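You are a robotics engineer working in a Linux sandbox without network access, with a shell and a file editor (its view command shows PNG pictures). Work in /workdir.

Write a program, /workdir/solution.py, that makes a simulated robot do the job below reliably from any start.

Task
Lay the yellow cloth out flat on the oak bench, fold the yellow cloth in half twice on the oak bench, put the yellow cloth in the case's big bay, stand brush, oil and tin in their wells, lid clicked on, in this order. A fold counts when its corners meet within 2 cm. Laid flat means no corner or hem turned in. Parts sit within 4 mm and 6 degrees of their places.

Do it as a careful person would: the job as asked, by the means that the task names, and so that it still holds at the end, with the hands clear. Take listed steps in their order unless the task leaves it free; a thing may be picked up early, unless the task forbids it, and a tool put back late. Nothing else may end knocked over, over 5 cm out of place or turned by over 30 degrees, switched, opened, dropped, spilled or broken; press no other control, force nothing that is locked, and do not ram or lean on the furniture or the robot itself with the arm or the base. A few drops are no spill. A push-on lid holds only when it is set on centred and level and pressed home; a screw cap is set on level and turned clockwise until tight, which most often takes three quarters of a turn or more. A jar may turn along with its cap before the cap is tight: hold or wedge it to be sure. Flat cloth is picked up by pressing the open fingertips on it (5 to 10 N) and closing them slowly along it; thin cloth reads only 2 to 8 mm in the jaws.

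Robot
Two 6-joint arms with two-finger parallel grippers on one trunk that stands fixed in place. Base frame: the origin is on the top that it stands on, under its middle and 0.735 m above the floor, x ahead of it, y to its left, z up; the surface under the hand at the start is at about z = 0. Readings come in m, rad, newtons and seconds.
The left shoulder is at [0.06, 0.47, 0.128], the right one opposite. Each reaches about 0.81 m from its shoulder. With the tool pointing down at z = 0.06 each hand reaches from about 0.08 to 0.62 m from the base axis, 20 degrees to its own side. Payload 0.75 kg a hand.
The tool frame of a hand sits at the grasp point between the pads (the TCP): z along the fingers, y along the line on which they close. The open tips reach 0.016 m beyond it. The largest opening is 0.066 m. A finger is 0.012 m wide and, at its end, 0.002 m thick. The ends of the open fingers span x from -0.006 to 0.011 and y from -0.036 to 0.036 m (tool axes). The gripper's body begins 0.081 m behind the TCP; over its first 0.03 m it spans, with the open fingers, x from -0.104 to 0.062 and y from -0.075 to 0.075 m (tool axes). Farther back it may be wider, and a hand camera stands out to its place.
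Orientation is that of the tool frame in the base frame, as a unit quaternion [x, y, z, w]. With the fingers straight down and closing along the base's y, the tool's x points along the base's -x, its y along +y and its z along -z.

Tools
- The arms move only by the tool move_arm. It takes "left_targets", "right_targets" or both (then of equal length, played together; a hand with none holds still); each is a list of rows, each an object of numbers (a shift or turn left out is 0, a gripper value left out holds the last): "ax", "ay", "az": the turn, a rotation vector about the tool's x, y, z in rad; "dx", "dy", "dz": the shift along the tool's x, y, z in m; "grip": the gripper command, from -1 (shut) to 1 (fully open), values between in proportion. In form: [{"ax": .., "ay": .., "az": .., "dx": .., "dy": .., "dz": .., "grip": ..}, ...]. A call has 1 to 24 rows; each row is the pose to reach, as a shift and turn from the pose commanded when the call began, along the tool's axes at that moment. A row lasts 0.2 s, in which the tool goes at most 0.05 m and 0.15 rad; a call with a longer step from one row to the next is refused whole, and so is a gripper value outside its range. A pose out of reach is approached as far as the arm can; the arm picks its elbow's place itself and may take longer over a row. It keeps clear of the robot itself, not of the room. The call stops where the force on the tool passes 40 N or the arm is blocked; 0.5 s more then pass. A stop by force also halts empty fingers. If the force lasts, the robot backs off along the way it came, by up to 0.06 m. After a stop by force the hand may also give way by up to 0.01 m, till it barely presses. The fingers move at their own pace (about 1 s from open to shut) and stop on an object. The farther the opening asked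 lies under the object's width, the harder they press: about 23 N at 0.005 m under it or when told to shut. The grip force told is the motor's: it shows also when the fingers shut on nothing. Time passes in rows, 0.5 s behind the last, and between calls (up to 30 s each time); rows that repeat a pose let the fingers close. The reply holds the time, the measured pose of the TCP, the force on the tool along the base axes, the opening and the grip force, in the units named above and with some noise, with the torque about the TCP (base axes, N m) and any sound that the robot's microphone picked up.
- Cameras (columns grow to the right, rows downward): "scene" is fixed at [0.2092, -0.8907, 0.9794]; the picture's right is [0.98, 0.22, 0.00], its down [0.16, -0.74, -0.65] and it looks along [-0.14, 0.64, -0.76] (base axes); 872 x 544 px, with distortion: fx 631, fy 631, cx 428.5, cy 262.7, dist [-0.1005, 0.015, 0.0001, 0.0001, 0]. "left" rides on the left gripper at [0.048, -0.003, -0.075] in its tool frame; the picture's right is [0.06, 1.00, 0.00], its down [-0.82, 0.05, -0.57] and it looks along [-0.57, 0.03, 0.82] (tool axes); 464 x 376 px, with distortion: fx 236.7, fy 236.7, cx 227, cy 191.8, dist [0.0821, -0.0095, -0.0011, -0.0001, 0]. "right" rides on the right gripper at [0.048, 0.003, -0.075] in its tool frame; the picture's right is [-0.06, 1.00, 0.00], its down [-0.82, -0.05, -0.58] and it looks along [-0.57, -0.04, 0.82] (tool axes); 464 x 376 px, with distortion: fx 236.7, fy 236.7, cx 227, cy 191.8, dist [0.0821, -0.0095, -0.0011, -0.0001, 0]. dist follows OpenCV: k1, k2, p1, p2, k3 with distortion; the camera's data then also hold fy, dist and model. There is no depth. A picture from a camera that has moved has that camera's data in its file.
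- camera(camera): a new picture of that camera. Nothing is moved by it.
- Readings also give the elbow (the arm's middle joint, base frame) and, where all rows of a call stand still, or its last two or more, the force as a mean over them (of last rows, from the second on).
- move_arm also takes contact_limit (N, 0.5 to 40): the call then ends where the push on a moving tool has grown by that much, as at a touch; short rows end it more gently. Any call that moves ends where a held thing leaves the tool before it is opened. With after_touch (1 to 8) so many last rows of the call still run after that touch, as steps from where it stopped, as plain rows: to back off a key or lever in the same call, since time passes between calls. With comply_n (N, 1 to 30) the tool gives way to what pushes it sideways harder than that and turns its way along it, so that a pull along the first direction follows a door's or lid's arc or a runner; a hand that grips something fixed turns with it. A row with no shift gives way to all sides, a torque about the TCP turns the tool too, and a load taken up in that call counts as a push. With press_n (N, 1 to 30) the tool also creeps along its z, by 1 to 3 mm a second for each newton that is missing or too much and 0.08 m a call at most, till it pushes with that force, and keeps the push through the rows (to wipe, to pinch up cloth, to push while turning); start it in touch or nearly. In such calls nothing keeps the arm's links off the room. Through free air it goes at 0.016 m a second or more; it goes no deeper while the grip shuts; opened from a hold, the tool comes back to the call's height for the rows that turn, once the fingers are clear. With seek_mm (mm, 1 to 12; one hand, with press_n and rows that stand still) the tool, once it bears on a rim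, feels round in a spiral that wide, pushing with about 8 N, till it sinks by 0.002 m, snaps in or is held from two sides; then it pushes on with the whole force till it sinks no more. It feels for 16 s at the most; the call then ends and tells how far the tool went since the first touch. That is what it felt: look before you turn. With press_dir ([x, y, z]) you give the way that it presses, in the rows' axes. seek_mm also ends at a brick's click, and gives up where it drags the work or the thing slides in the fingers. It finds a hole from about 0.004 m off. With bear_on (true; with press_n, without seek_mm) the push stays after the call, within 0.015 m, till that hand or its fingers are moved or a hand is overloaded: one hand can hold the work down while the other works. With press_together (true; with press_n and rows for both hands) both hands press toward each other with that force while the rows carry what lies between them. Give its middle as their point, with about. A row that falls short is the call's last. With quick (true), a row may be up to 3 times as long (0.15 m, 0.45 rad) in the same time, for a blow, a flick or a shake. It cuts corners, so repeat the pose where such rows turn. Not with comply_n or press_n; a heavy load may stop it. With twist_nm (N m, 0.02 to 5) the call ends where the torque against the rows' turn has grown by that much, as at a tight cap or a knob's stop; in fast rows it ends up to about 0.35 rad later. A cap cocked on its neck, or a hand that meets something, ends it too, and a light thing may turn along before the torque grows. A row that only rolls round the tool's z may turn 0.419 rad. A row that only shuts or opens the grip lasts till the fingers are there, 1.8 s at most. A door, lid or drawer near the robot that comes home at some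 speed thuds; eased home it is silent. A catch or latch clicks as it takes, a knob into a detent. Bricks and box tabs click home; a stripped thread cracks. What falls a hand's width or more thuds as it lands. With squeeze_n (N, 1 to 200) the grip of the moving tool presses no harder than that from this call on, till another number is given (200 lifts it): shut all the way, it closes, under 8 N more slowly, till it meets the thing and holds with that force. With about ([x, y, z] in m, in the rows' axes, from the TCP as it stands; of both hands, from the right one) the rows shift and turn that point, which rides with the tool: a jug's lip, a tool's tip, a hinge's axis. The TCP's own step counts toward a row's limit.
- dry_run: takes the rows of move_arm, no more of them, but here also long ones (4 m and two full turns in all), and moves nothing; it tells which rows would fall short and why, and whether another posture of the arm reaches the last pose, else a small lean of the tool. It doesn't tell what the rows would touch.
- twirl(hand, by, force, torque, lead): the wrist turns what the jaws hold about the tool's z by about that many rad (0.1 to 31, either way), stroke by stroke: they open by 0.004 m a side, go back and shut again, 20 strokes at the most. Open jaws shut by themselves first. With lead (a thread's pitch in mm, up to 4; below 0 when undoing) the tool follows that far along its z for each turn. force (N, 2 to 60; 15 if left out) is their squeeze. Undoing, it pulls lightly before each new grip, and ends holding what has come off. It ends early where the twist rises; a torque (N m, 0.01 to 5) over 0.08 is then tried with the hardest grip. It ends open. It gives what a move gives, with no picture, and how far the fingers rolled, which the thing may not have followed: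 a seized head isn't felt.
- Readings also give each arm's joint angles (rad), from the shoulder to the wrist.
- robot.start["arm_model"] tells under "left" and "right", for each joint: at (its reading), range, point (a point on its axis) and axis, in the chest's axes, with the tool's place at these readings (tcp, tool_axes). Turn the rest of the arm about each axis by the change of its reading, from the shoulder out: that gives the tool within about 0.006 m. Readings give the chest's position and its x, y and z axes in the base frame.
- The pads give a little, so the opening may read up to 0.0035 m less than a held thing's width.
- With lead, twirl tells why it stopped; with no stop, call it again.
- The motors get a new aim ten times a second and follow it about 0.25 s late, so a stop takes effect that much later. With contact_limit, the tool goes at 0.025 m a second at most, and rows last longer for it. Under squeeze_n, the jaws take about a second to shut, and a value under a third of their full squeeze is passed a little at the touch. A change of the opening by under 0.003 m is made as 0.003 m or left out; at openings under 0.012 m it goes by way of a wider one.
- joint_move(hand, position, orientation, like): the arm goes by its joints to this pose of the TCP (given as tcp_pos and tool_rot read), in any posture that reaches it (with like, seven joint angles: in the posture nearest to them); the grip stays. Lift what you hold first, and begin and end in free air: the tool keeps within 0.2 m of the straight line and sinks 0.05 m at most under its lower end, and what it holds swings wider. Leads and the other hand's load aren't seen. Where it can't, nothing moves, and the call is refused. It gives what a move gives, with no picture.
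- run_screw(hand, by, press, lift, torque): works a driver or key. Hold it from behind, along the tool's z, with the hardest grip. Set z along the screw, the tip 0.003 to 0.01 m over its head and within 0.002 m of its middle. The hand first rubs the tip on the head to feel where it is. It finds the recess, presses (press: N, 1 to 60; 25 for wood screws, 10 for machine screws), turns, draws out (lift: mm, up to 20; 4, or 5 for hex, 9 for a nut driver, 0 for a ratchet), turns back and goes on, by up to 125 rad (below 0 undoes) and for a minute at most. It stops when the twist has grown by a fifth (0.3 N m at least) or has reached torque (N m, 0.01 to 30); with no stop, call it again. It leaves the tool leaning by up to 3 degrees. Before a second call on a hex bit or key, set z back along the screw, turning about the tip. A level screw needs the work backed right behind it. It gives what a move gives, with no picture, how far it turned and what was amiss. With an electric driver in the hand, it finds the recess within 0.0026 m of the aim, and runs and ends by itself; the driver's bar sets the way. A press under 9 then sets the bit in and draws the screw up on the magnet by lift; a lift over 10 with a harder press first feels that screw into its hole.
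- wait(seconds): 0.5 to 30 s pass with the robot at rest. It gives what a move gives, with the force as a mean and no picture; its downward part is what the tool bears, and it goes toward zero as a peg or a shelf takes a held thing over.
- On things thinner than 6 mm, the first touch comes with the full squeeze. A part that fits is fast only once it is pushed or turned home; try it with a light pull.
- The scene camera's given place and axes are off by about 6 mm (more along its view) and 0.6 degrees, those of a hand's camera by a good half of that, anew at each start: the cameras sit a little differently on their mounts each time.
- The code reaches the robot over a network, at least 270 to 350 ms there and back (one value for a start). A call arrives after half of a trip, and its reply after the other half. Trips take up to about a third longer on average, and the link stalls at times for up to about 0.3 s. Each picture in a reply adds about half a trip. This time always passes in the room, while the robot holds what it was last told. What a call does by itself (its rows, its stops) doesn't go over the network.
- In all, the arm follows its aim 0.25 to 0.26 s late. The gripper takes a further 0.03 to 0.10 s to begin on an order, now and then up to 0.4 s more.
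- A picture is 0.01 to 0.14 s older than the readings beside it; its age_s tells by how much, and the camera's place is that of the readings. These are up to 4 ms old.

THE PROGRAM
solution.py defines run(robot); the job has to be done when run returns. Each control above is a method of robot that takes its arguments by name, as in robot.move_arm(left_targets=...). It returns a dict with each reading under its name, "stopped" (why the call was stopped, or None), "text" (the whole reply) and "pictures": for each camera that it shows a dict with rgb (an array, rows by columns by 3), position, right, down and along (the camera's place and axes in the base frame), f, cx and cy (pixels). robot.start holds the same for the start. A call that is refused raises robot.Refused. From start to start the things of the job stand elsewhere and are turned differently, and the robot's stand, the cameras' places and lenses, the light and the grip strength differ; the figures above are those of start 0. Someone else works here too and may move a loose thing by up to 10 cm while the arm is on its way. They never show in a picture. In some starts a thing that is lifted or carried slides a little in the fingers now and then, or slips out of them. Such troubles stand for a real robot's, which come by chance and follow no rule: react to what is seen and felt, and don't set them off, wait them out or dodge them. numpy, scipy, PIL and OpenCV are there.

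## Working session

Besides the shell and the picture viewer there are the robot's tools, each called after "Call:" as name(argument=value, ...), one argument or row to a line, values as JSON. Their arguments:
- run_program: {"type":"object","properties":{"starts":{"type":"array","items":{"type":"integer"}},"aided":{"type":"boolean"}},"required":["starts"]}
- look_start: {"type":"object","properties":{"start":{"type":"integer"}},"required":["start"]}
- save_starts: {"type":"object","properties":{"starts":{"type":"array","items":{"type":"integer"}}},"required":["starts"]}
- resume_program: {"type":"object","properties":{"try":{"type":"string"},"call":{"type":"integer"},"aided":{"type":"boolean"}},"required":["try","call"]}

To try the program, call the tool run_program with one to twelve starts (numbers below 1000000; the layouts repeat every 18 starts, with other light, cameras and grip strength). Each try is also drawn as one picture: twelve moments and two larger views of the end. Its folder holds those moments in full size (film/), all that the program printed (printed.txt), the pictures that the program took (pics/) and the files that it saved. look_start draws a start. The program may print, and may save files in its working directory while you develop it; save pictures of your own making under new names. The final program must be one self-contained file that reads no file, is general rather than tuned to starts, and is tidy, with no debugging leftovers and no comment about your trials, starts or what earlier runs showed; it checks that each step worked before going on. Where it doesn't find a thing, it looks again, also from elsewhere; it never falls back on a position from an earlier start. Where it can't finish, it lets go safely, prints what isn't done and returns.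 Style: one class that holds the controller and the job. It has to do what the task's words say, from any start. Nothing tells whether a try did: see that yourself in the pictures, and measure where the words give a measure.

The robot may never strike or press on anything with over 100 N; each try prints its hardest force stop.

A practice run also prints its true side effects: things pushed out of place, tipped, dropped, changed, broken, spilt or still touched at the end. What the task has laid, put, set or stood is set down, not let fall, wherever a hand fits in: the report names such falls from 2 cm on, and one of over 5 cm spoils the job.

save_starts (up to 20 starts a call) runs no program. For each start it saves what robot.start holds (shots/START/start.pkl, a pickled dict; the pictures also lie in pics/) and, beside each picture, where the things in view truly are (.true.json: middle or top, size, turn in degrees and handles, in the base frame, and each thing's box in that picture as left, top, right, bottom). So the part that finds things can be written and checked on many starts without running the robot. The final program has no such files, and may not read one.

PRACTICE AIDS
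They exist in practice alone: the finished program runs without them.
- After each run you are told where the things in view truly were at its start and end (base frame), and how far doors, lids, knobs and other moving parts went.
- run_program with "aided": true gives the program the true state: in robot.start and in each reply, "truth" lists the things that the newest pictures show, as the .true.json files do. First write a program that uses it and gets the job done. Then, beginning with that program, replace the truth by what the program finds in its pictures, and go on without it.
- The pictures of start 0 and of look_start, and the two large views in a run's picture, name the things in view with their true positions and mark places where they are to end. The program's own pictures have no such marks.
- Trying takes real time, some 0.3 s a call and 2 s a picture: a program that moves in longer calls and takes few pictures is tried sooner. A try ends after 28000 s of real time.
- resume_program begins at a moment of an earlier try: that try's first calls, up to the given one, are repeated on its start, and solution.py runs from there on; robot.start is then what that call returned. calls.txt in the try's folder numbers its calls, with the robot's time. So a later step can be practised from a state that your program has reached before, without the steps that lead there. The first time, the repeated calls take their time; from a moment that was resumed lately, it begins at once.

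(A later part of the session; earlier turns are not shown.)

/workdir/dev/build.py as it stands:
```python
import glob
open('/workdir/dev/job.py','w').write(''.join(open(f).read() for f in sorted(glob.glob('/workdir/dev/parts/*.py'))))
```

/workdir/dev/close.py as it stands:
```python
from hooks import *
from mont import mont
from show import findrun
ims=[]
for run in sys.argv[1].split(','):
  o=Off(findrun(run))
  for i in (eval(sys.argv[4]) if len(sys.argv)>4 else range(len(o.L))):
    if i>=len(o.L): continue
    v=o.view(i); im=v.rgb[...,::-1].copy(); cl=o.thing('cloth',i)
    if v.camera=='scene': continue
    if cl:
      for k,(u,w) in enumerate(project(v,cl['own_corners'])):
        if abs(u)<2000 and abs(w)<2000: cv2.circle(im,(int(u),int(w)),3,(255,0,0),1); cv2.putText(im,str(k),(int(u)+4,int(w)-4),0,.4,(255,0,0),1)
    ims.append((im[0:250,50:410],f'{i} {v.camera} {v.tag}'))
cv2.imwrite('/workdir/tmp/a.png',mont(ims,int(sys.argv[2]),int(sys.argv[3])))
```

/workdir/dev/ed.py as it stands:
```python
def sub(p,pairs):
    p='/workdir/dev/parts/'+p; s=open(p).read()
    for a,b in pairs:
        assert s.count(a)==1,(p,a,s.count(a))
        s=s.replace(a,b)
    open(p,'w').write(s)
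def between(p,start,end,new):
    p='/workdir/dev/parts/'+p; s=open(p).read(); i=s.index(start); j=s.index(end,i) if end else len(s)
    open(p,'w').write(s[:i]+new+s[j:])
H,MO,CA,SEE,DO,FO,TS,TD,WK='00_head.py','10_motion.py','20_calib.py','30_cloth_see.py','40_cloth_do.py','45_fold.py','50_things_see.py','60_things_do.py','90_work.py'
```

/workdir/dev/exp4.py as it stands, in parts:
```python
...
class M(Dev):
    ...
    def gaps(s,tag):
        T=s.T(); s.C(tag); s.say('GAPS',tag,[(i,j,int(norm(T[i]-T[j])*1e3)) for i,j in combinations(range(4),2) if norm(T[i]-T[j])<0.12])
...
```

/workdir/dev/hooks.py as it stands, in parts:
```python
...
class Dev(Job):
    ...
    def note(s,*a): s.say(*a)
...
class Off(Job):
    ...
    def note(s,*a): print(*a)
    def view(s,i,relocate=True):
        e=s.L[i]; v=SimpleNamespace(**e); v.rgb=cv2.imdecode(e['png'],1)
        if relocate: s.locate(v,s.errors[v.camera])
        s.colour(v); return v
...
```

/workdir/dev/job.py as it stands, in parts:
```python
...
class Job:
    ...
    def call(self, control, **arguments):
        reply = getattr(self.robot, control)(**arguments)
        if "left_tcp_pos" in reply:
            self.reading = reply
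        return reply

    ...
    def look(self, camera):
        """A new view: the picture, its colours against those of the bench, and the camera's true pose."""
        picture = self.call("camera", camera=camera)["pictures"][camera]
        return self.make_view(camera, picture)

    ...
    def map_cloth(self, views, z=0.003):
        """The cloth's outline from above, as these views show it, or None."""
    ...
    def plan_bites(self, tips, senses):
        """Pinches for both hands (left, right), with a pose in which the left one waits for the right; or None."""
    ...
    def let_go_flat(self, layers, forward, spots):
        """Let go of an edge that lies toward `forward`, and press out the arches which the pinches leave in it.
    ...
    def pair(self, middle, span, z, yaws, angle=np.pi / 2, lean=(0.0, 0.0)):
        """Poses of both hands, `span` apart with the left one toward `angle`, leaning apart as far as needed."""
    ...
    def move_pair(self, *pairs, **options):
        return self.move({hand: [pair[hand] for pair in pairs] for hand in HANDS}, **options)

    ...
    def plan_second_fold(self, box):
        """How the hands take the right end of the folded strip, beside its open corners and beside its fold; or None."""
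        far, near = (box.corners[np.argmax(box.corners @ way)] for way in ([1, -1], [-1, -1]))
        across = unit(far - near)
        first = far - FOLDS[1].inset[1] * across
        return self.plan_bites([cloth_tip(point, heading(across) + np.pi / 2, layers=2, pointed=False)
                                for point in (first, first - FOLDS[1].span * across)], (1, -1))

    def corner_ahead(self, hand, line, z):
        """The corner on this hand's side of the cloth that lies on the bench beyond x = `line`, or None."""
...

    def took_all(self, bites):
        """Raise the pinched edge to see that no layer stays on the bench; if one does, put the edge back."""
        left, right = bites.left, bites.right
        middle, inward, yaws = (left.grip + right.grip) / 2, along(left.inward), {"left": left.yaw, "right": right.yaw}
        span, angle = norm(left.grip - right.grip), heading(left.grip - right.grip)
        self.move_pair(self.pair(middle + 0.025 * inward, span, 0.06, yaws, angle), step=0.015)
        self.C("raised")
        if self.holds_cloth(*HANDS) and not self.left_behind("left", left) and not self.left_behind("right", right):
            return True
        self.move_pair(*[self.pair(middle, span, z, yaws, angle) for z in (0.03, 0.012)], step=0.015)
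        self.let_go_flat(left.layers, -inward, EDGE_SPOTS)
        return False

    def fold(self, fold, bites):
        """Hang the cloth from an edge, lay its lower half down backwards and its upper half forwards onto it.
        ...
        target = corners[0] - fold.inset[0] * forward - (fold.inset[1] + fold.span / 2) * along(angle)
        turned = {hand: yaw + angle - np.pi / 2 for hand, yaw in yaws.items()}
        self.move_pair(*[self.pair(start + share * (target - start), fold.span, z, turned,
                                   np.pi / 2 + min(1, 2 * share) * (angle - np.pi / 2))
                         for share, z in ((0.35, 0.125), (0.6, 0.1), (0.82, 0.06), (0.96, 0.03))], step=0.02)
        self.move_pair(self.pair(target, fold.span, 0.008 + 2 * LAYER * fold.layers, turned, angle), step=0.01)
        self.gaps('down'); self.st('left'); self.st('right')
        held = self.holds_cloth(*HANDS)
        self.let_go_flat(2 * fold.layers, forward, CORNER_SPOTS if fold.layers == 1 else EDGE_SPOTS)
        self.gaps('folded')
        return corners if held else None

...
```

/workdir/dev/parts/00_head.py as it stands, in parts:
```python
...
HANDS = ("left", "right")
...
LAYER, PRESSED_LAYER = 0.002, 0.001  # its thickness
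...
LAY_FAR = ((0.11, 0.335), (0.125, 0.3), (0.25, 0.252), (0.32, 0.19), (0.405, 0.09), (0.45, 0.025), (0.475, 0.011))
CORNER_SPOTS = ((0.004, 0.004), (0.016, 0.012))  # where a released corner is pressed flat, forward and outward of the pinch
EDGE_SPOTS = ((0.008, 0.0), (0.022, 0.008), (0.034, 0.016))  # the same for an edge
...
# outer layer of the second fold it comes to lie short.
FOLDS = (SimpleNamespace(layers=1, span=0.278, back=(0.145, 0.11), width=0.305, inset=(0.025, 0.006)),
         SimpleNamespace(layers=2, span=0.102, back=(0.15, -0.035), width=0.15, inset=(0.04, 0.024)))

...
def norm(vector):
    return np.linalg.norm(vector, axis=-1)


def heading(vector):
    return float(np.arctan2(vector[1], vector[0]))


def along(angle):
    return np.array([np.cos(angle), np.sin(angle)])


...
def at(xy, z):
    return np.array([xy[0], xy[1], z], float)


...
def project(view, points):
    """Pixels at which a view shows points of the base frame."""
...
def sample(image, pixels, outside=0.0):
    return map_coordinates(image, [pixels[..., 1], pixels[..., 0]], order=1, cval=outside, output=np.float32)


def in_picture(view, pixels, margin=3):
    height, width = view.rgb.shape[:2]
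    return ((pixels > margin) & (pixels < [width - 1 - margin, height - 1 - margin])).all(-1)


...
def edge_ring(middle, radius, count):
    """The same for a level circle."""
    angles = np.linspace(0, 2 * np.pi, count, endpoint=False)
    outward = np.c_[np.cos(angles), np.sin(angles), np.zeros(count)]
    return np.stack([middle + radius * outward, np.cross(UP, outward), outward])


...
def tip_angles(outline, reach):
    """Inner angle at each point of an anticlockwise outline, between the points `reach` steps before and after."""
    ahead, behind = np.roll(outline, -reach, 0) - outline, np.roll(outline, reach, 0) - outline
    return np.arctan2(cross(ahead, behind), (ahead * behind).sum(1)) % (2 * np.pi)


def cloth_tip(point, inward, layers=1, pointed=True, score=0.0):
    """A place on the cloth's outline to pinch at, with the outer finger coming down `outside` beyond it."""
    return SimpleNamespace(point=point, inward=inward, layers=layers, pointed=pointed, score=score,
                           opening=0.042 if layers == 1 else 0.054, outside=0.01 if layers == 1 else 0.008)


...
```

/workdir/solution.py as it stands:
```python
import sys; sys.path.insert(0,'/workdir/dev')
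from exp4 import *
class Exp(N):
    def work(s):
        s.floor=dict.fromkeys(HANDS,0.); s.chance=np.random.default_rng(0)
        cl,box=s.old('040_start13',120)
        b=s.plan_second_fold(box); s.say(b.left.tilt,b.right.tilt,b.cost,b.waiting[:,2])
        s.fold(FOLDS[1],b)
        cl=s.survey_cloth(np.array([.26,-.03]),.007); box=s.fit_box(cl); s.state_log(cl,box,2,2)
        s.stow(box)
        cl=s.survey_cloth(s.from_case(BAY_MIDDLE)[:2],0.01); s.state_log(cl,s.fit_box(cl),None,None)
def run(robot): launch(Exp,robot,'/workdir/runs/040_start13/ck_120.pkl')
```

View /workdir/tmp/a.png

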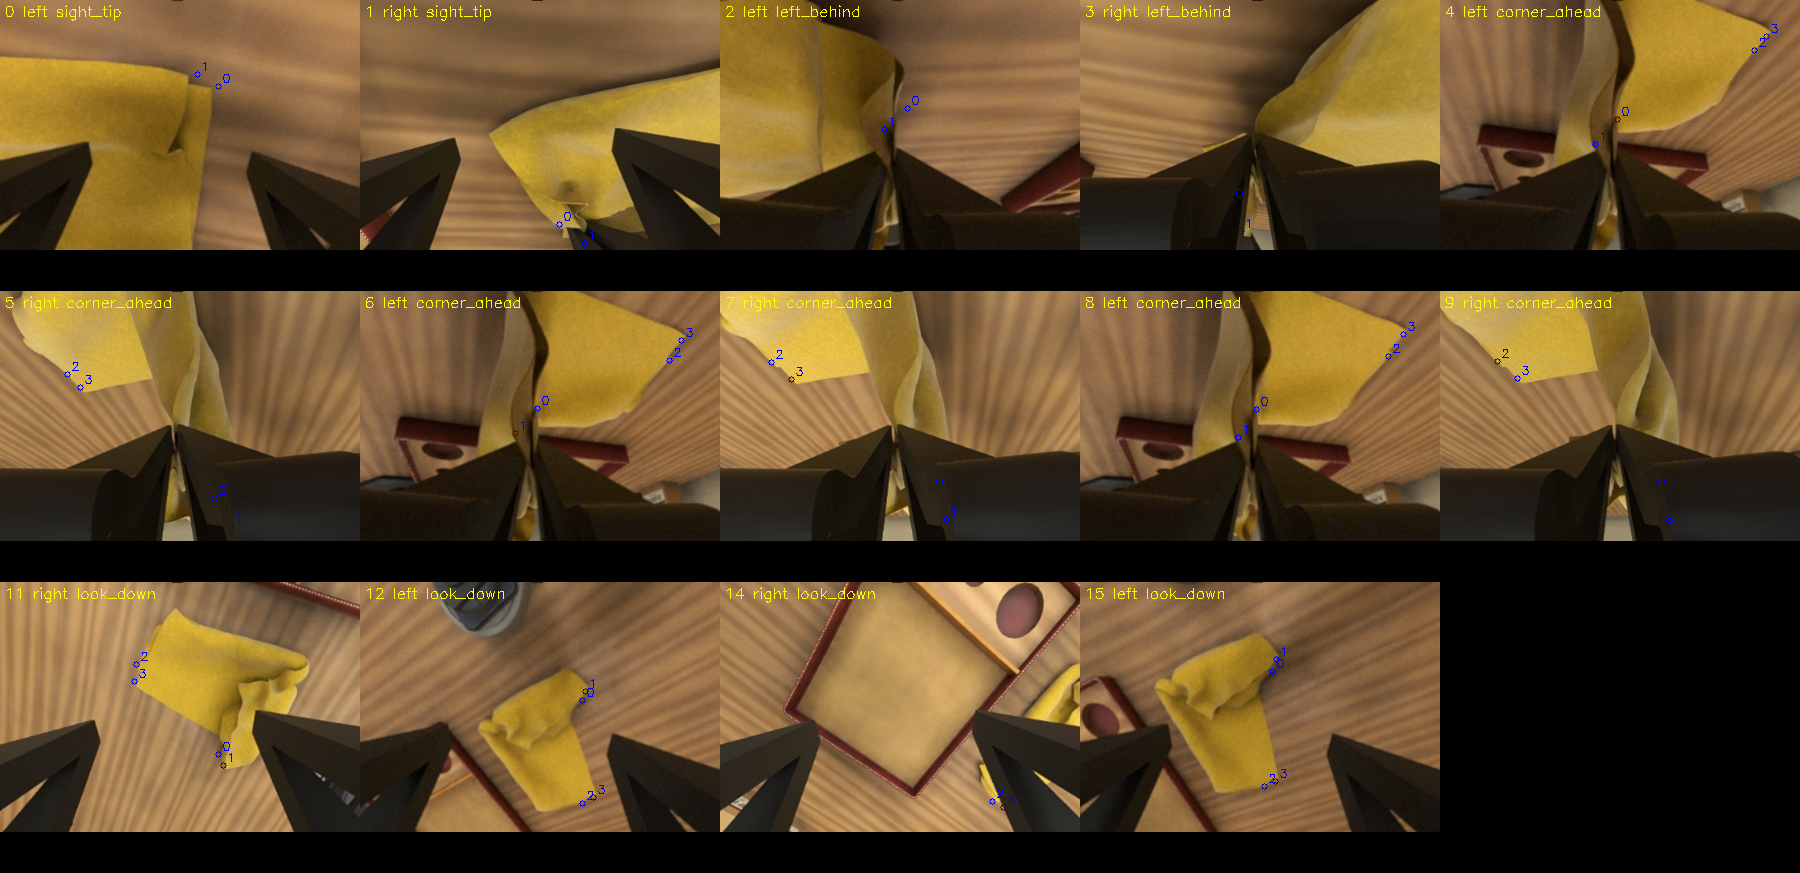

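```bash
cd /workdir/dev; grep -n "FOLDS\|inset" parts_040/00_head.py; sed -n '/def plan_second_fold/,/def corner_ahead/p' parts_040/45_fold.py; sed -n '/def stow/,$p' parts_040/45_fold.py; cat t12.py | head -40; cat foldlog.py; python3 - <<'E'
import json,glob
f=sorted(glob.glob('/workdir/shots/0/pics/*scene*.true.json'))[0]
d=json.load(open(f)); 
for t in (d if isinstance(d,list) else d['things']): print(t)
E
```

```text
58:FOLDS = (SimpleNamespace(layers=1, span=0.278, back=(0.14, 0.07), width=0.305, looking=1.35, inset=(0.029, 0.004)),
59:         SimpleNamespace(layers=2, span=0.097, back=(0.15, -0.04), width=0.145, looking=0.8, inset=(0.009, 0.015)))
    def plan_second_fold(self, box):
        """How the hands take the right end of the folded strip: at its open corners and beside its fold; or None."""
        far, near = (np.argmax(box.tips @ way) for way in ([1, -1], [-1, -1]))
        across = unit(box.corners[far] - box.corners[near])
        inward = heading(across) + np.pi / 2
        beside = cloth_tip(box.corners[near] + 0.026 * across, inward, layers=2, pointed=False)
        plans = (self.plan_bites([cloth_tip(box.tips[far], inward + np.pi / 4 + more, layers=2), beside], (1, -1))
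                 for more in (0.25, 0.4, 0.1, 0.55))
        return next((plan for plan in plans if plan), None)

    def corner_ahead(self, hand, line, z):
    def stow(self, box):
        """Draw the folded cloth by its far right corner over the case's wall into the bay."""
        hand = "right"
        k = np.argmax(box.tips @ [1, -1])
        inward = heading(box.corners.mean(0) - box.corners[k])
        bite = self.plan_bite(hand, cloth_tip(box.tips[k], inward, layers=4, opening=0.05), -1)
        self.park("left")
        if bite is None or not self.pinch(hand, bite):
            self.let_go(hand)
            return
        start, goal = bite.grip, self.from_case(BAY_MIDDLE + [0.05, -0.076, 0.0])[:2]
        swing = 0.5 * wrap(heading(start - goal) - inward)
        tips = [(at(start + share * (goal - start), z), share)
                for share, z in ((0.05, 0.04), (0.15, 0.06), (0.5, 0.06), (0.75, 0.05), (0.92, 0.035), (1.0, 0.02))]
        self.go(hand, *[(tip, self.upright(hand, tip, bite.yaw + share * swing)) for tip, share in tips], step=0.012)
        self.let_go(hand)
        self.gaps('bay')

import sys; sys.path.insert(0,'/workdir/dev'); sys.path.insert(0,'/workdir')
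from fake import *
import solution
os.chdir('/workdir/tmp')
E=solution.Exp
E.ck=lambda s,t='':0
E.sight_tip=lambda s,h,b:b.point
E.left_behind=lambda s,h,b:Job.left_behind(s,h,b) and False
E.corner_ahead=lambda s,h,l,z:np.array([l+.08,(.25 if h=='left' else -.055) if z<.003 else (.04 if h=='left' else -.11)])
least=[1]
old=Job.move
def move(s,ways,**k):
    P={h:[s.pose(h)] for h in HANDS}
    for pts in zip(*ways.values()):
        for h in HANDS: P[h]+=s.between(h,P[h][-1],(np.asarray(pts[list(ways).index(h)][0],float),pts[list(ways).index(h)][1]),5) if h in ways else [P[h][-1]]*5
    g=min(hands_gap(a,b) for a,b in zip(*P.values())); r=min(room_gap(*p) for h in ways for p in P[h]); k2=min(s.slack(h,*p) for h in ways for p in P[h])
    if g<.014 or r<.01 or k2<.02: s.say('TIGHT',sys._getframe(2).f_code.co_name,round(g,3),round(r,3),round(k2,2))
    return old(s,ways,**k)
Job.move=move
oi=E.work
def work(s):
    for h in HANDS:
        p,R=s.arms[h].command; s.robot.r[h+'_tcp_pos']=p; s.robot.r[h+'_tool_rot']=Rotation.from_matrix(R).as_quat()
    s.reading=dict(s.robot.r); oi(s)
E.work=work
solution.run(Fake(int(sys.argv[1]) if len(sys.argv)>1 else 7))
import sys,re,ast,numpy as np
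def parse(run):
    out=[]
    for l in open(f'/workdir/runs/{run}/log.txt'):
        m=re.match(r'\[(\d+) t=\d+ rt=\d+\] (.*)',l)
        if m: out.append((int(m.group(1)),m.group(2)))
    return out
if __name__=='__main__':
  for k in sys.argv[2].split(','):
    run=f'{sys.argv[1]}_start{k}'; L=parse(run); made=None
    for i,(n,t) in enumerate(L):
        if t.startswith('STATE'): st=t.split(); made=st[2]
        if t.startswith('CLOTH'):
            tag=t.split()[1]; C=np.array(ast.literal_eval(re.search(r'\[\[.*\]\]',t).group(0)))
            if tag=='hang':
                top=np.argsort(-C[:,2])[:2]; top=top[np.argsort(-C[top,1])]
                if made=='0':
                    bot=[j for j in range(4) if j not in top]; bot.sort(key=lambda j:-C[j,1]); s=f'{k}@{n} '
            if made=='0' and tag in('half','down','ironed','folded'):
                if tag=='half': s+=f'half {C[bot,:2].tolist()} '; B=C[bot]
                else: s+=f"{tag[0]} {(C[top]-C[bot])[:,:2].tolist()} "
                if tag=='folded': print((s+f' botmoved {(C[bot]-B)[:,:2].tolist()} z {C[top,2].tolist()}').replace(', ',','))
{'name': 'yellow cloth', 'centre': [0.263, 0.084, 0.017], 'corners': [[0.189, -0.002, 0.006], [0.386, 0.112, 0.013], [0.354, 0.211, 0.001], [0.179, 0.13, 0.013]], 'top_z': 0.061, 'own_corners': [[0.242, 0.12, 0.005], [0.179, 0.042, 0.001], [0.315, 0.001, 0.001], [0.354, 0.211, 0.001]], 'lies_open': 0.3, 'box': [504, 193, 605, 258]}
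{'name': 'oak bench', 'top': [0.225, 0.035, 0.0], 'size': [1.18, 0.8], 'yaw': -90.0}
{'name': "case's big bay", 'top': [0.287, -0.29, 0.005], 'size': [0.22, 0.214], 'yaw': -90.0}
{'name': 'small wax tin', 'centre': [0.319, 0.235, 0.013], 'size': [0.052, 0.052, 0.025], 'yaw': 169.0, 'tilt': 0, 'foot_top_z': [0.0, 0.025], 'box': [565, 168, 589, 192]}
{'name': 'small oil bottle', 'centre': [0.348, 0.383, 0.04], 'size': [0.03, 0.03, 0.08], 'yaw': 137.0, 'tilt': 0, 'foot_top_z': [0.0, 0.08], 'box': [585, 117, 602, 149]}
{'name': 'round polish brush', 'centre': [0.129, 0.34, 0.032], 'size': [0.042, 0.042, 0.064], 'yaw': -48.0, 'tilt': 0, 'foot_top_z': [0.0, 0.064], 'box': [492, 119, 510, 149]}
{'name': 'small wax tin lid', 'centre': [0.096, 0.184, 0.006], 'size': [0.057, 0.056, 0.012], 'yaw': 71.0, 'tilt': 0, 'foot_top_z': [0.0, 0.012], 'box': [465, 172, 489, 192]}
{'name': 'small carton of corners', 'centre': [0.59, -0.481, 0.025], 'size': [0.062, 0.046, 0.05], 'yaw': -86.0, 'tilt': 0, 'foot_top_z': [0.0, 0.05], 'box': [698, 482, 748, 538]}
{'name': 'small carton of zip pulls', 'centre': [0.59, -0.403, 0.029], 'size': [0.062, 0.046, 0.058], 'yaw': -90.0, 'tilt': 0, 'foot_top_z': [0.0, 0.058], 'box': [698, 433, 744, 487]}
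{'name': 'small carton of sliders', 'centre': [0.59, -0.325, 0.033], 'size': [0.062, 0.046, 0.066], 'yaw': -93.0, 'tilt': 0, 'foot_top_z': [0.0, 0.066], 'box': [698, 389, 741, 441]}
{'name': 'care case', 'centre': [0.24, -0.29, 0.016], 'size': [0.232, 0.32, 0.032], 'yaw': -90.0, 'tilt': 0, 'foot_top_z': [0.0, 0.032], 'box': [411, 312, 609, 449]}
{'name': 'small carton of toggles', 'centre': [0.59, 0.331, 0.025], 'size': [0.062, 0.046, 0.05], 'yaw': -85.0, 'tilt': 0, 'foot_top_z': [0.0, 0.05], 'box': [681, 149, 711, 185]}
{'name': 'small carton of clasps', 'centre': [0.59, 0.409, 0.029], 'size': [0.062, 0.046, 0.058], 'yaw': -93.0, 'tilt': 0, 'foot_top_z': [0.0, 0.058], 'box': [680, 126, 708, 161]}
{'name': 'small carton of strap ends', 'centre': [0.59, 0.487, 0.033], 'size': [0.062, 0.046, 0.066], 'yaw': -91.0, 'tilt': 0, 'foot_top_z': [0.0, 0.066], 'box': [679, 105, 707, 142]}
```

```bash
cd /workdir; for d in runs/040_start*; do echo $d $(tail -1 $d/log.txt) $(stat -c %y $d/solution.py | cut -c12-19) $(stat -c %y $d/log.pkl | cut -c12-19); done; nproc; cd dev; python3 foldlog.py 040 2,3,4,7,13,14,15,20,21,22 | cut -c1-230
```

```text
runs/040_start13 [371 t=842 rt=2290] END 01:08:18 01:46:30
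runs/040_start14 [363 t=789 rt=2069] END 01:07:42 01:42:13
runs/040_start15 [175 t=373 rt=1073] END 01:08:16 01:26:10
runs/040_start2 [385 t=808 rt=2244] END 01:07:47 01:45:12
runs/040_start20 [169 t=362 rt=1125] END 01:07:44 01:26:29
runs/040_start21 [414 t=896 rt=2292] END 01:08:18 01:46:32
runs/040_start22 [242 t=507 rt=1362] END 01:07:43 01:30:25
runs/040_start3 [340 t=723 rt=2155] END 01:08:20 01:44:16
runs/040_start4 [368 t=789 rt=2274] END 01:07:46 01:45:41
runs/040_start7 [325 t=711 rt=2141] END 01:07:46 01:43:29
2
2@109 half [[334,210],[323,-98]] d [[-24,-9],[-22,34]] i [[-9,7],[1,14]] i [[-9,7],[2,14]] f [[-10,7],[3,14]]  botmoved [[-1,2],[-2,-1]] z [6,9]
3@158 half [[343,233],[345,-69]] d [[-31,-10],[-35,17]] i [[-13,9],[8,10]] i [[-11,11],[8,9]] f [[-9,9],[8,10]]  botmoved [[1,0],[3,0]] z [14,14]
4@210 half [[301,178],[327,-99]] d [[-23,25],[-36,28]] i [[1,43],[-23,18]] i [[3,42],[-20,21]] f [[2,42],[-20,21]]  botmoved [[2,-1],[0,0]] z [11,1]
7@66 half [[336,220],[333,-84]] d [[-31,-3],[-27,22]] i [[-4,9],[1,7]] i [[-4,9],[2,7]] f [[-5,7],[2,7]]  botmoved [[-2,1],[-3,-1]] z [13,1]
13@99 half [[330,245],[351,-63]] d [[-24,-13],[-39,17]] i [[-10,4],[-1,12]] i [[-10,5],[3,13]] f [[-11,4],[4,14]]  botmoved [[0,1],[-1,-1]] z [8,6]
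13@308 half [[328,246],[357,-59]] d [[-27,-14],[-24,22]] i [[-10,-3],[-6,15]] i [[-9,-3],[-3,12]] f [[-8,-2],[-4,13]]  botmoved [[7,8],[-6,1]] z [4,11]
14@103 half [[335,220],[330,-88]] d [[-25,-7],[-37,28]] i [[-4,3],[-26,7]] i [[-3,4],[-23,6]] f [[-3,3],[-15,6]]  botmoved [[-2,1],[5,0]] z [10,2]
14@348 half [[344,210],[359,-87]] d [[-23,-11],[-30,10]] i [[0,6],[0,4]] i [[0,6],[0,3]] f [[0,6],[-1,3]]  botmoved [[1,0],[-1,-4]] z [7,12]
15@112 half [[334,214],[332,-90]] d [[-28,-7],[-29,24]] i [[-6,8],[-3,12]] i [[-4,9],[-3,10]] f [[-6,6],[-3,10]]  botmoved [[0,1],[-3,-1]] z [15,14]
20@108 half [[329,241],[337,-69]] d [[-22,-13],[-25,28]] i [[-13,11],[1,15]] i [[-13,13],[5,17]] f [[-13,12],[6,18]]  botmoved [[3,0],[-3,0]] z [8,4]
21@287 half [[338,215],[332,-85]] d [[-28,-4],[-27,19]] i [[-6,6],[-9,7]] i [[-4,8],[-8,7]] f [[-5,7],[-8,7]]  botmoved [[-1,2],[-2,0]] z [1,2]
22@183 half [[341,213],[340,-90]] d [[-36,4],[-28,28]] i [[-6,15],[-4,14]] i [[-5,15],[0,12]] f [[-6,15],[-1,13]]  botmoved [[0,2],[-2,1]] z [9,14]
```

```bash
cd /workdir/dev; python3 - <<'E'
from ed import *
between(FO,'    def plan_second_fold','    def corner_ahead','''    def plan_second_fold(self, box):
        """How the hands take the right end of the folded strip, at its open corners and at its fold; or None."""
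        far, near = (np.argmax(box.tips @ way) for way in ([1, -1], [-1, -1]))
        inward = heading(box.corners[far] - box.corners[near]) + np.pi / 2
        plans = [(0.8 * (left + right), self.plan_bites([cloth_tip(box.tips[far], inward + 0.65 + left, layers=2),
                                                         cloth_tip(box.tips[near], inward - 0.7 + right, layers=2)], (1, -1)))
                 for left, right in product((0.0, 0.2), (0.0, 0.25))]
        return min((plan for plan in plans if plan[1]), key=lambda plan: plan[0] + plan[1].cost, default=(0, None))[1]

''')
sub(H,[('span=0.102, back=(0.15, -0.035), width=0.15, inset=(0.04, 0.024)','span=0.114, back=(0.15, -0.035), width=0.15, inset=(0.027, 0.015)'),
('opening=0.042 if layers == 1 else 0.054, outside=0.01 if layers == 1 else 0.008','opening=0.042 if layers == 1 else 0.05, outside=0.01 if layers == 1 else 0.009')])
sub(FO,[('''        middle, inward, yaws = (left.grip + right.grip) / 2, along(left.inward), {"left": left.yaw, "right": right.yaw}
        span, angle = norm(left.grip - right.grip), heading(left.grip - right.grip)
''','''        middle, yaws = (left.grip + right.grip) / 2, {"left": left.yaw, "right": right.yaw}
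        span, angle = norm(left.grip - right.grip), heading(left.grip - right.grip)
        inward = along(angle + np.pi / 2)
'''),('self.let_go_flat(left.layers, -inward, EDGE_SPOTS)','self.let_go_flat(left.layers, -inward, CORNER_SPOTS)'),
('CORNER_SPOTS if fold.layers == 1 else EDGE_SPOTS','CORNER_SPOTS')])
E
python3 build.py; python3 t12.py 13; grep -v pic ../tmp/log.txt | cut -c1-200 | head -40
```

```text
[120 t=0 rt=1] 0.3 0.0 0.45 [-0.518  -0.443  -0.7317]
[121 t=4 rt=1]    ! ['']
[121 t=4 rt=1] sighted left [0. 0.]
[122 t=6 rt=1]    ! ['']
[123 t=10 rt=1]    ! ['']
[123 t=10 rt=1] closed left [ 0.3174 -0.0242  0.0087] off [-18.6  17.5  -0.3] F [-0.3, 0.4, 0.7] open 0.002 0.0
[124 t=12 rt=1]    ! ['']
[124 t=12 rt=1] pinch left [ 0.347  -0.0534] yaw -2.39 tilt 0.3 extra 0.0 True 0.002
[125 t=13 rt=1]    ! ['']
[126 t=18 rt=1]    ! ['']
[126 t=18 rt=1] sighted right [0. 0.]
[127 t=20 rt=1]    ! ['']
[128 t=24 rt=1]    ! ['']
[128 t=24 rt=1] closed right [ 0.2357 -0.0332  0.0104] off [14.9 21.6  1.4] F [-0.1, 0.5, -1.1] open 0.002 0.1
[129 t=26 rt=1]    ! ['']
[129 t=26 rt=1] pinch right [ 0.2118 -0.068 ] yaw -0.59 tilt 0.0 extra 0.0 True 0.002
[130 t=27 rt=1]    ! ['']
[130 t=27 rt=1] CLOTH raised [[206, 69, 1], [161, -26, 1], [299, -38, 1], [265, 174, 2]] 0.3 0.061
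[131 t=27 rt=1] left behind left 0.0 0.0
[132 t=27 rt=1] left behind right 0.0 0.0
[133 t=32 rt=1]    ! ['']
[133 t=32 rt=1] CLOTH hang [[206, 69, 1], [161, -26, 1], [299, -38, 1], [265, 174, 2]] 0.3 0.061
[133 t=32 rt=1] GAPS hang [(0, 1, 105)]
[134 t=36 rt=1]    ! ['']
[135 t=39 rt=1]    ! ['']
[136 t=39 rt=1]    ! ['']
[136 t=39 rt=1] CLOTH half [[206, 69, 1], [161, -26, 1], [299, -38, 1], [265, 174, 2]] 0.3 0.061
[136 t=39 rt=1] GAPS half [(0, 1, 105)]
[137 t=43 rt=1]    ! ['']
[138 t=44 rt=1]    ! ['']
[138 t=44 rt=1] CLOTH down [[206, 69, 1], [161, -26, 1], [299, -38, 1], [265, 174, 2]] 0.3 0.061
[138 t=44 rt=1] GAPS down [(0, 1, 105)]
[138 t=44 rt=1]  left [0.3049 0.0231 0.017 ] off [ 1.9 -1.9  1. ] F [-0.3, 0.4, 0.7] open 0.002 0.0
[138 t=44 rt=1]  right [ 0.3038 -0.0886  0.0147] off [ 0.8  0.4 -1.3] F [-0.1, 0.5, -1.1] open 0.002 0.1
[139 t=47 rt=1]    ! ['']
[139 t=47 rt=1] CLOTH released [[206, 69, 1], [161, -26, 1], [299, -38, 1], [265, 174, 2]] 0.3 0.061
[140 t=48 rt=1]    ! ['']
[141 t=51 rt=1]    ! ['']
[141 t=51 rt=1] CLOTH ironed [[206, 69, 1], [161, -26, 1], [299, -38, 1], [265, 174, 2]] 0.3 0.061
[142 t=54 rt=1]    ! ['']
```

Call:
resume_program(
  try="040_start13",
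  call=120,
  aided=true,
)

```text
start 13: the program ran to its end; ended at 377 s after 52 calls; force stops 0; side effects: none; picture: runs/045_start13/film.png
truly, at the start (base frame, m): yellow cloth middle [0.238, 0.033, 0.016], its own corners [[0.206, 0.069, 0.001], [0.161, -0.026, 0.001], [0.299, -0.038, 0.001], [0.265, 0.174, 0.002]], 30% lying open; oak bench top [0.225, 0.035, 0.0], turned -90.0 degrees; small wax tin middle [-0.005, 0.255, 0.013], turned 74.0 degrees; small oil bottle middle [0.24, 0.317, 0.04], turned -78.0 degrees; round polish brush middle [0.412, 0.261, 0.032], turned -137.0 degrees; small wax tin lid middle [0.277, 0.457, 0.006], turned 69.0 degrees; small carton of corners middle [0.59, -0.481, 0.025], turned -86.0 degrees; small carton of zip pulls middle [0.59, -0.403, 0.029], turned -90.0 degrees; small carton of sliders middle [0.59, -0.325, 0.033], turned -93.0 degrees; care case middle [0.24, -0.29, 0.016], turned -90.0 degrees; small carton of toggles middle [0.59, 0.331, 0.025], turned -85.0 degrees; small carton of clasps middle [0.59, 0.409, 0.029], turned -93.0 degrees
truly, at the end (base frame, m): yellow cloth middle [0.212, -0.032, 0.004], its own corners [[0.177, 0.042, 0.005], [0.176, 0.041, 0.022], [0.342, 0.032, 0.002], [0.348, 0.03, 0.007]], 36% lying open; oak bench top [0.225, 0.035, 0.0], turned -90.0 degrees; case's big bay top [0.287, -0.29, 0.005], turned -90.0 degrees; small wax tin middle [-0.005, 0.255, 0.013], turned 74.0 degrees; small oil bottle middle [0.24, 0.317, 0.04], turned -78.0 degrees; round polish brush middle [0.412, 0.261, 0.032], turned -137.0 degrees; small wax tin lid middle [0.277, 0.457, 0.006], turned 69.0 degrees; small carton of strap ends middle [0.59, 0.487,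 0.033], turned -91.0 degrees; small carton of clasps middle [0.59, 0.409, 0.029], turned -93.0 degrees; small carton of key rings middle [0.59, 0.565, 0.025], turned -86.0 degrees; small carton of toggles middle [0.59, 0.331, 0.025], turned -85.0 degrees; care case middle [0.24, -0.29, 0.016], turned -90.0 degrees
```

```bash
cd /workdir; cat > dev/l.sh <<'E'
#!/bin/bash
# l.sh RUN [pattern to drop]
grep -v "  pic \|CHECKPOINT" /workdir/runs/$1*/log.txt | grep -v "${2:-zzzz}" | sed -E 's/ t=[0-9]+ rt=[0-9]+//; s/, /,/g; s/ +/ /g' | cut -c1-170
E
chmod +x dev/l.sh; dev/l.sh 045; cd dev; python3 close.py 045_start13 5 360
```

```text
[120] 0.3 0.0 0.45 [-0.518 -0.443 -0.7317]
[122] sighted left [-2. -6.]
[124] closed left [ 0.3174 -0.0312 0.0058] off [-17. 16.2 -3.2] F [9.1,-13.4,11.0] open 0.0021 33.1
[125] pinch left [ 0.3454 -0.0591] yaw -2.39 tilt 0.3 extra 0.0 True 0.0021
[129] sighted right [ 4. -12.]
[131] closed right [ 0.2366 -0.0467 0.0056] off [12.1 20.3 -3.4] F [-4.3,-10.7,12.3] open 0.0029 2.9
[132] pinch right [ 0.2156 -0.0803] yaw -0.59 tilt 0.0 extra 0.0 True 0.002
[133] CLOTH raised [[314,-9,55],[322,-8,84],[314,240,8],[325,236,1]] 0.42 0.084
[134] left behind left 1.0 0.0
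[135] left behind right 1.0 0.0
[136] CLOTH hang [[445,15,337],[435,23,362],[409,66,63],[442,57,55]] 0.08 0.362
[136] GAPS hang [(0,1,28),(2,3,35)]
[140] corner left [0.3559 0.0289] False 1.3723573619775051
[141] corner right [ 0.3565 -0.0916] False 0.980215178029952
[141] CLOTH half [[188,20,141],[182,30,166],[337,43,2],[358,26,6]] 0.28 0.166
[141] GAPS half [(0,1,27),(2,3,27)]
[146] corner left [0.3503 0.0311] False 1.3723117062368058
[147] corner right [ 0.355 -0.0967] False 1.4218798717444874
[147] CLOTH half [[190,20,141],[184,29,166],[345,43,2],[353,39,7]] 0.29 0.166
[147] GAPS half [(0,1,27),(2,3,10)]
[152] corner left [0.3503 0.0322] False 1.416510419918321
[153] corner right [ 0.3551 -0.0965] False 1.162701902229148
[153] CLOTH half [[191,21,141],[185,31,165],[346,40,2],[354,37,7]] 0.28 0.165
[153] GAPS half [(0,1,26),(2,3,9)]
[162] CLOTH survey [[177,42,5],[176,41,22],[342,32,2],[348,30,7]] 0.36 0.032
[162] GAPS survey [(0,1,17),(2,3,8)]
[162] STATE seen 2 made 2 area 0.0341 open 0.36 ([215,156,224,155],5,[6,4,3,4],[1.9,1.9,2.0,2.1])
[164] ! ['right hand out of reach,approached as far as the arm can: row 4 (row 4: joint 5 at its end (1 is at the shoulder); short by 0.005 m and 0.0 rad)']
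[172] CLOTH survey [[177,42,5],[176,41,22],[342,32,2],[348,30,7]] 0.36 0.032
[172] GAPS survey [(0,1,17),(2,3,8)]
[172] STATE seen None made None area 0.0339 open 0.36 ([214,157,220,156],4,[7,5,3,2],[1.9,2.1,2.0,1.8])
[172] END
```

View /workdir/tmp/a.png

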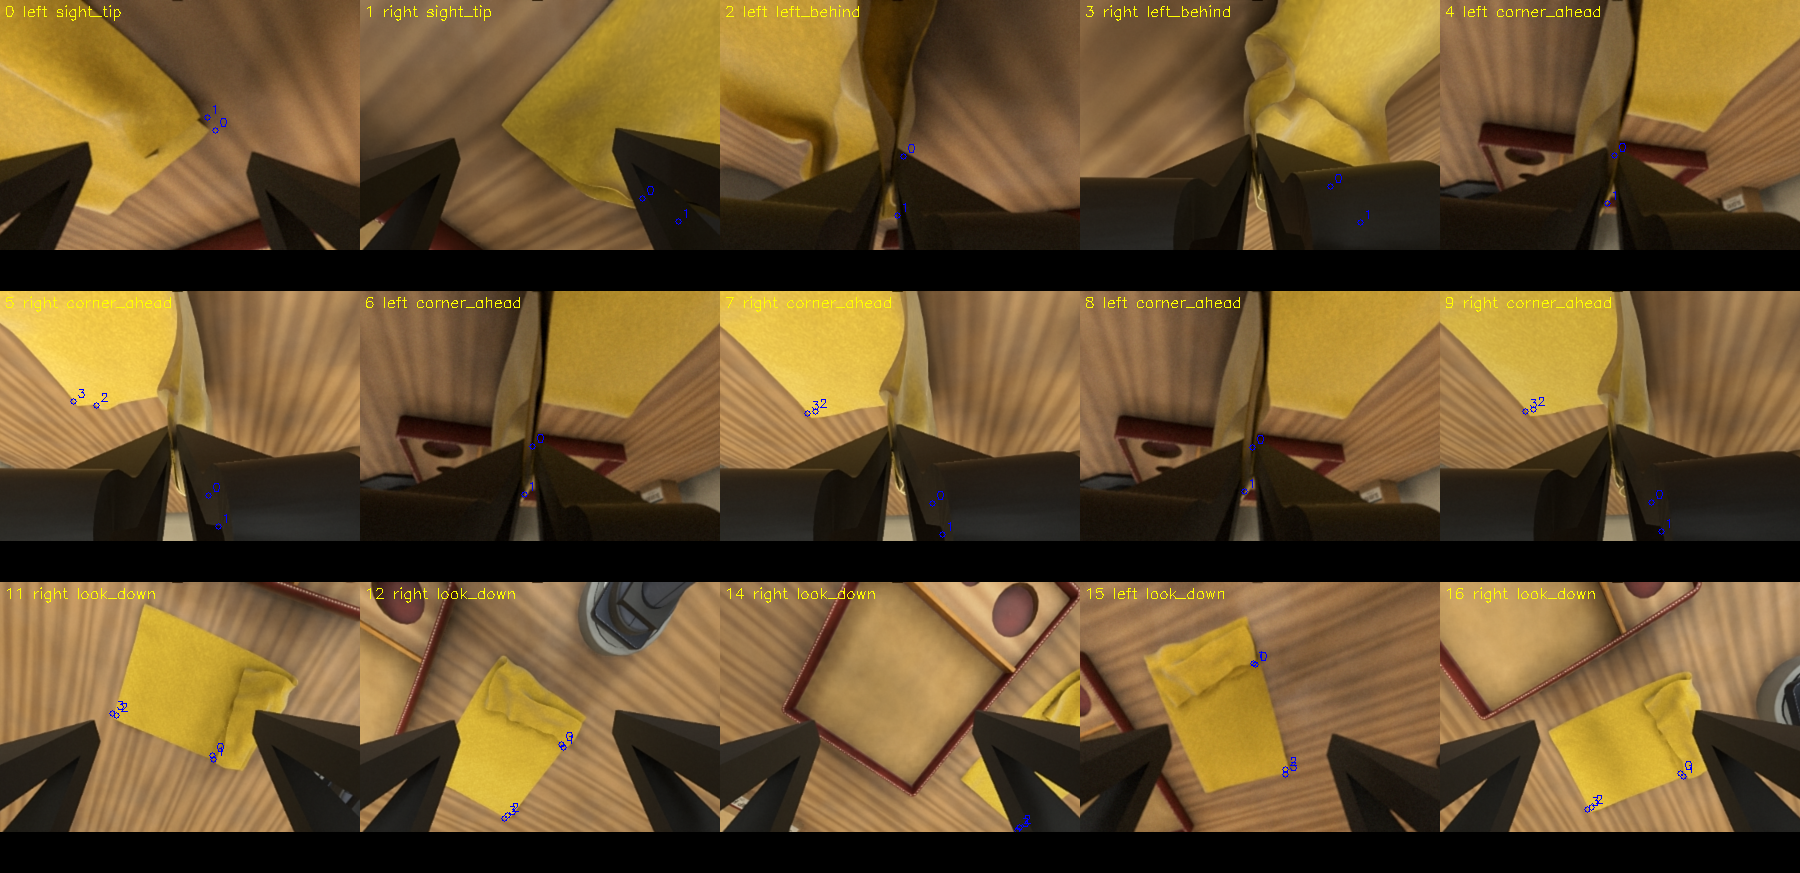

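```bash
cd /workdir/dev; python3 - <<'E'
from ed import *
between(FO,'    def corner_ahead','    def took_all','''    def corner_ahead(self, view, side, line, z):
        """The left (`side` 1) or right (-1) corner of the cloth that lies on the bench beyond x = `line`, or None."""
        cloth = self.map_cloth([view], z)
        if cloth is None or (cloth.outline[:, 0] > line).sum() < 30:
            return None
        reach = np.where(cloth.outline[:, 0] > line, cloth.outline @ [1.0, side], -np.inf)
        corner = cloth.outline[reach.argmax()]
        around = project(view, edge_ring(at(corner, z), 0.006, 12)[0])
        seen = in_picture(view, around).all() and sample(view.robot, around).max() < 0.5
        angle = tip_angles(cloth.outline, 14)[reach.argmax()]
        self.note("corner", view.camera, side, corner, seen, angle)
        return corner if seen and angle < 2.5 else None

    def lay_lower_half(self, fold, yaws):
        """Draw the hanging cloth backwards over the bench; returns its trailing corners if they lie well."""
        looking = {"left": -fold.looking, "right": fold.looking}
        stages = [(0.37, 0.34, 0.0), (0.32, 0.3, 0.0), (0.25, 0.27, 0.0), (0.18, 0.25, 0.3), (0.09, 0.205, 0.7),
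                  (0.0, 0.15, 1.0), (0.035, 0.14, 1.0)]
        self.move_pair(*[self.pair(np.add(fold.back, [x, 0.0]), fold.span, z,
                                   {hand: yaws[hand] + share * (looking[hand] - yaws[hand]) for hand in HANDS},
                                   lean=np.array([0.2 * share, 0.0])) for x, z, share in stages], step=0.02)
        self.call("wait", seconds=0.5)
        views = [self.look(hand) for hand in HANDS]
        self.gaps('half')
        sighted = [[self.corner_ahead(view, side, fold.back[0] + 0.1, LAYER * fold.layers) for view in views[::side]]
                   for side in (1, -1)]
        for left, right in product(*sighted):
            if left is not None and right is not None and abs(norm(left - right) - fold.width) < 0.025:
                return np.array([left, right])
        return None

''')
sub(H,[('width=0.305, inset','width=0.305, looking=1.35, inset'),('width=0.15, inset','width=0.15, looking=0.8, inset')])
E
sed -i 's/^E.corner_ahead=.*/E.corner_ahead=lambda s,v,sd,l,z:np.array([l+.08,(.25 if sd>0 else -.055) if z<.003 else (.04 if sd>0 else -.11)])/' t12.py; grep -n corner_ahead t11.py
python3 build.py; python3 t12.py 13; grep -v "pic\|! \['" ../tmp/log.txt | cut -c1-160 | grep -i "tight\|error\|Trace\|END"
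```

```text
18:E.corner_ahead=lambda s,h,l,z:np.array([l+.08,(.22 if h=='left' else -.085) if z<.003 else (.035 if h=='left' else -.11)])
[184 t=113 rt=8] END
```

Call:
resume_program(
  try="040_start13",
  call=120,
  aided=true,
)

```text
start 13: the program ran to its end; ended at 368 s after 48 calls; force stops 0; side effects: none; picture: runs/046_start13/film.png
truly, at the start (base frame, m): yellow cloth middle [0.238, 0.033, 0.016], its own corners [[0.206, 0.069, 0.001], [0.161, -0.026, 0.001], [0.299, -0.038, 0.001], [0.265, 0.174, 0.002]], 30% lying open; oak bench top [0.225, 0.035, 0.0], turned -90.0 degrees; small wax tin middle [-0.005, 0.255, 0.013], turned 74.0 degrees; small oil bottle middle [0.24, 0.317, 0.04], turned -78.0 degrees; round polish brush middle [0.412, 0.261, 0.032], turned -137.0 degrees; small wax tin lid middle [0.277, 0.457, 0.006], turned 69.0 degrees; small carton of corners middle [0.59, -0.481, 0.025], turned -86.0 degrees; small carton of zip pulls middle [0.59, -0.403, 0.029], turned -90.0 degrees; small carton of sliders middle [0.59, -0.325, 0.033], turned -93.0 degrees; care case middle [0.24, -0.29, 0.016], turned -90.0 degrees; small carton of toggles middle [0.59, 0.331, 0.025], turned -85.0 degrees; small carton of clasps middle [0.59, 0.409, 0.029], turned -93.0 degrees
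truly, at the end (base frame, m): yellow cloth middle [0.283, -0.227, 0.022], its own corners [[0.374, -0.201, 0.018], [0.372, -0.208, 0.022], [0.2, -0.1, 0.006], [0.231, -0.113, 0.004]], 28% lying open; oak bench top [0.225, 0.035, 0.0], turned -90.0 degrees; case's big bay top [0.287, -0.307, 0.005], turned -93.0 degrees; small wax tin middle [-0.005, 0.255, 0.013], turned 74.0 degrees; small oil bottle middle [0.24, 0.317, 0.04], turned -78.0 degrees; round polish brush middle [0.412, 0.261, 0.032], turned -137.0 degrees; small wax tin lid middle [0.277, 0.457, 0.006], turned 69.0 degrees; small carton of strap ends middle [0.59, 0.487, 0.033], turned -91.0 degrees; small carton of clasps middle [0.59, 0.409, 0.029], turned -93.0 degrees; small carton of key rings middle [0.59, 0.565, 0.025], turned -86.0 degrees; small carton of toggles middle [0.59, 0.331, 0.025], turned -85.0 degrees; care case middle [0.24, -0.305, 0.016], turned -93.0 degrees; small carton of sliders middle [0.59, -0.325, 0.033], turned -93.0 degrees
```

```bash
cd /workdir; dev/l.sh 046 "sighted\|closed"; cd dev; python3 close.py 046_start13 5 360
```

```text
[120] 0.3 0.0 0.45 [-0.518 -0.443 -0.7317]
[125] pinch left [ 0.3454 -0.0591] yaw -2.39 tilt 0.3 extra 0.0 True 0.002
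[132] pinch right [ 0.2156 -0.0803] yaw -0.59 tilt 0.0 extra 0.0 True 0.0022
[133] CLOTH raised [[315,-9,56],[325,-6,84],[316,240,8],[327,237,1]] 0.41 0.084
[134] left behind left 1.0 0.0
[135] left behind right 1.0 0.0
[136] CLOTH hang [[447,13,329],[436,22,353],[426,47,53],[443,32,46]] 0.07 0.353
[136] GAPS hang [(0,1,27),(2,3,23)]
[141] CLOTH half [[184,20,147],[180,28,173],[307,45,1],[315,40,5]] 0.25 0.173
[141] GAPS half [(0,1,27),(2,3,10)]
[141] corner left 1 [0.3123 0.0422] True 1.8343455955599568
[141] corner right 1 [ 0.3108 -0.0003] False 2.2231122304577093
[141] corner right -1 [ 0.3131 -0.1024] True 2.122292470476629
[141] corner left -1 [ 0.25 -0.1972] False 3.0875355479572173
[143] CLOTH down [[287,23,18],[288,30,45],[307,44,1],[315,40,5]] 0.24 0.045
[143] GAPS down [(0,1,27),(0,2,33),(0,3,35),(1,2,49),(1,3,49),(2,3,9)]
[143] left [0.2861 0.0251 0.0201] off [ 0.7 -1.9 4.1] F [2.3,-8.5,4.0] open 0.002 33.1
[143] right [ 0.2878 -0.0853 0.0185] off [1.8 1.7 2.5] F [1.0,7.3,3.2] open 0.0022 32.9
[144] CLOTH released [[334,39,1],[320,49,8],[307,44,1],[315,40,4]] 0.26 0.028
[146] CLOTH ironed [[334,39,1],[320,51,9],[307,45,1],[315,40,4]] 0.26 0.026
[147] CLOTH ironed [[335,39,1],[320,51,9],[307,45,1],[315,41,4]] 0.26 0.026
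[148] CLOTH folded [[335,39,1],[320,51,9],[307,45,1],[315,41,4]] 0.26 0.026
[148] GAPS folded [(0,1,20),(0,2,28),(0,3,20),(1,2,16),(1,3,12),(2,3,9)]
[152] CLOTH survey [[335,39,1],[320,51,9],[307,45,1],[315,41,4]] 0.26 0.026
[152] GAPS survey [(0,1,20),(0,2,28),(0,3,20),(1,2,16),(1,3,12),(2,3,9)]
[152] STATE seen 2 made 2 area 0.0252 open 0.26 ([159,149,168,162],5,[1,2,10,15],[1.9,2.0,2.0,2.3])
[157] pinch right [ 0.2425 -0.108 ] yaw 0.0 tilt 0.0 extra 0.0 True 0.0015
[158] CLOTH raised [[343,47,1],[329,54,9],[316,54,1],[323,49,4]] 0.25 0.059
[158] GAPS raised [(0,1,17),(0,2,27),(0,3,20),(1,2,15),(1,3,9),(2,3,9)]
[159] left behind right 1.0 0.009259259259259259
[161] CLOTH in [[375,-201,19],[373,-208,23],[201,-98,8],[231,-113,4]] 0.27 0.059
[161] GAPS in [(0,1,8),(2,3,33)]
[163] CLOTH bay [[374,-201,18],[372,-208,22],[200,-100,6],[231,-113,4]] 0.28 0.057
[163] GAPS bay [(0,1,8),(2,3,33)]
[168] CLOTH survey [[374,-201,18],[372,-208,22],[200,-100,6],[231,-113,4]] 0.28 0.057
[168] GAPS survey [(0,1,8),(2,3,33)]
[168] STATE seen None made None area 0.0256 open 0.28 ([257,125,200,142],21,[10,8,22,0],[1.1,2.7,2.3,2.8])
[168] END
```

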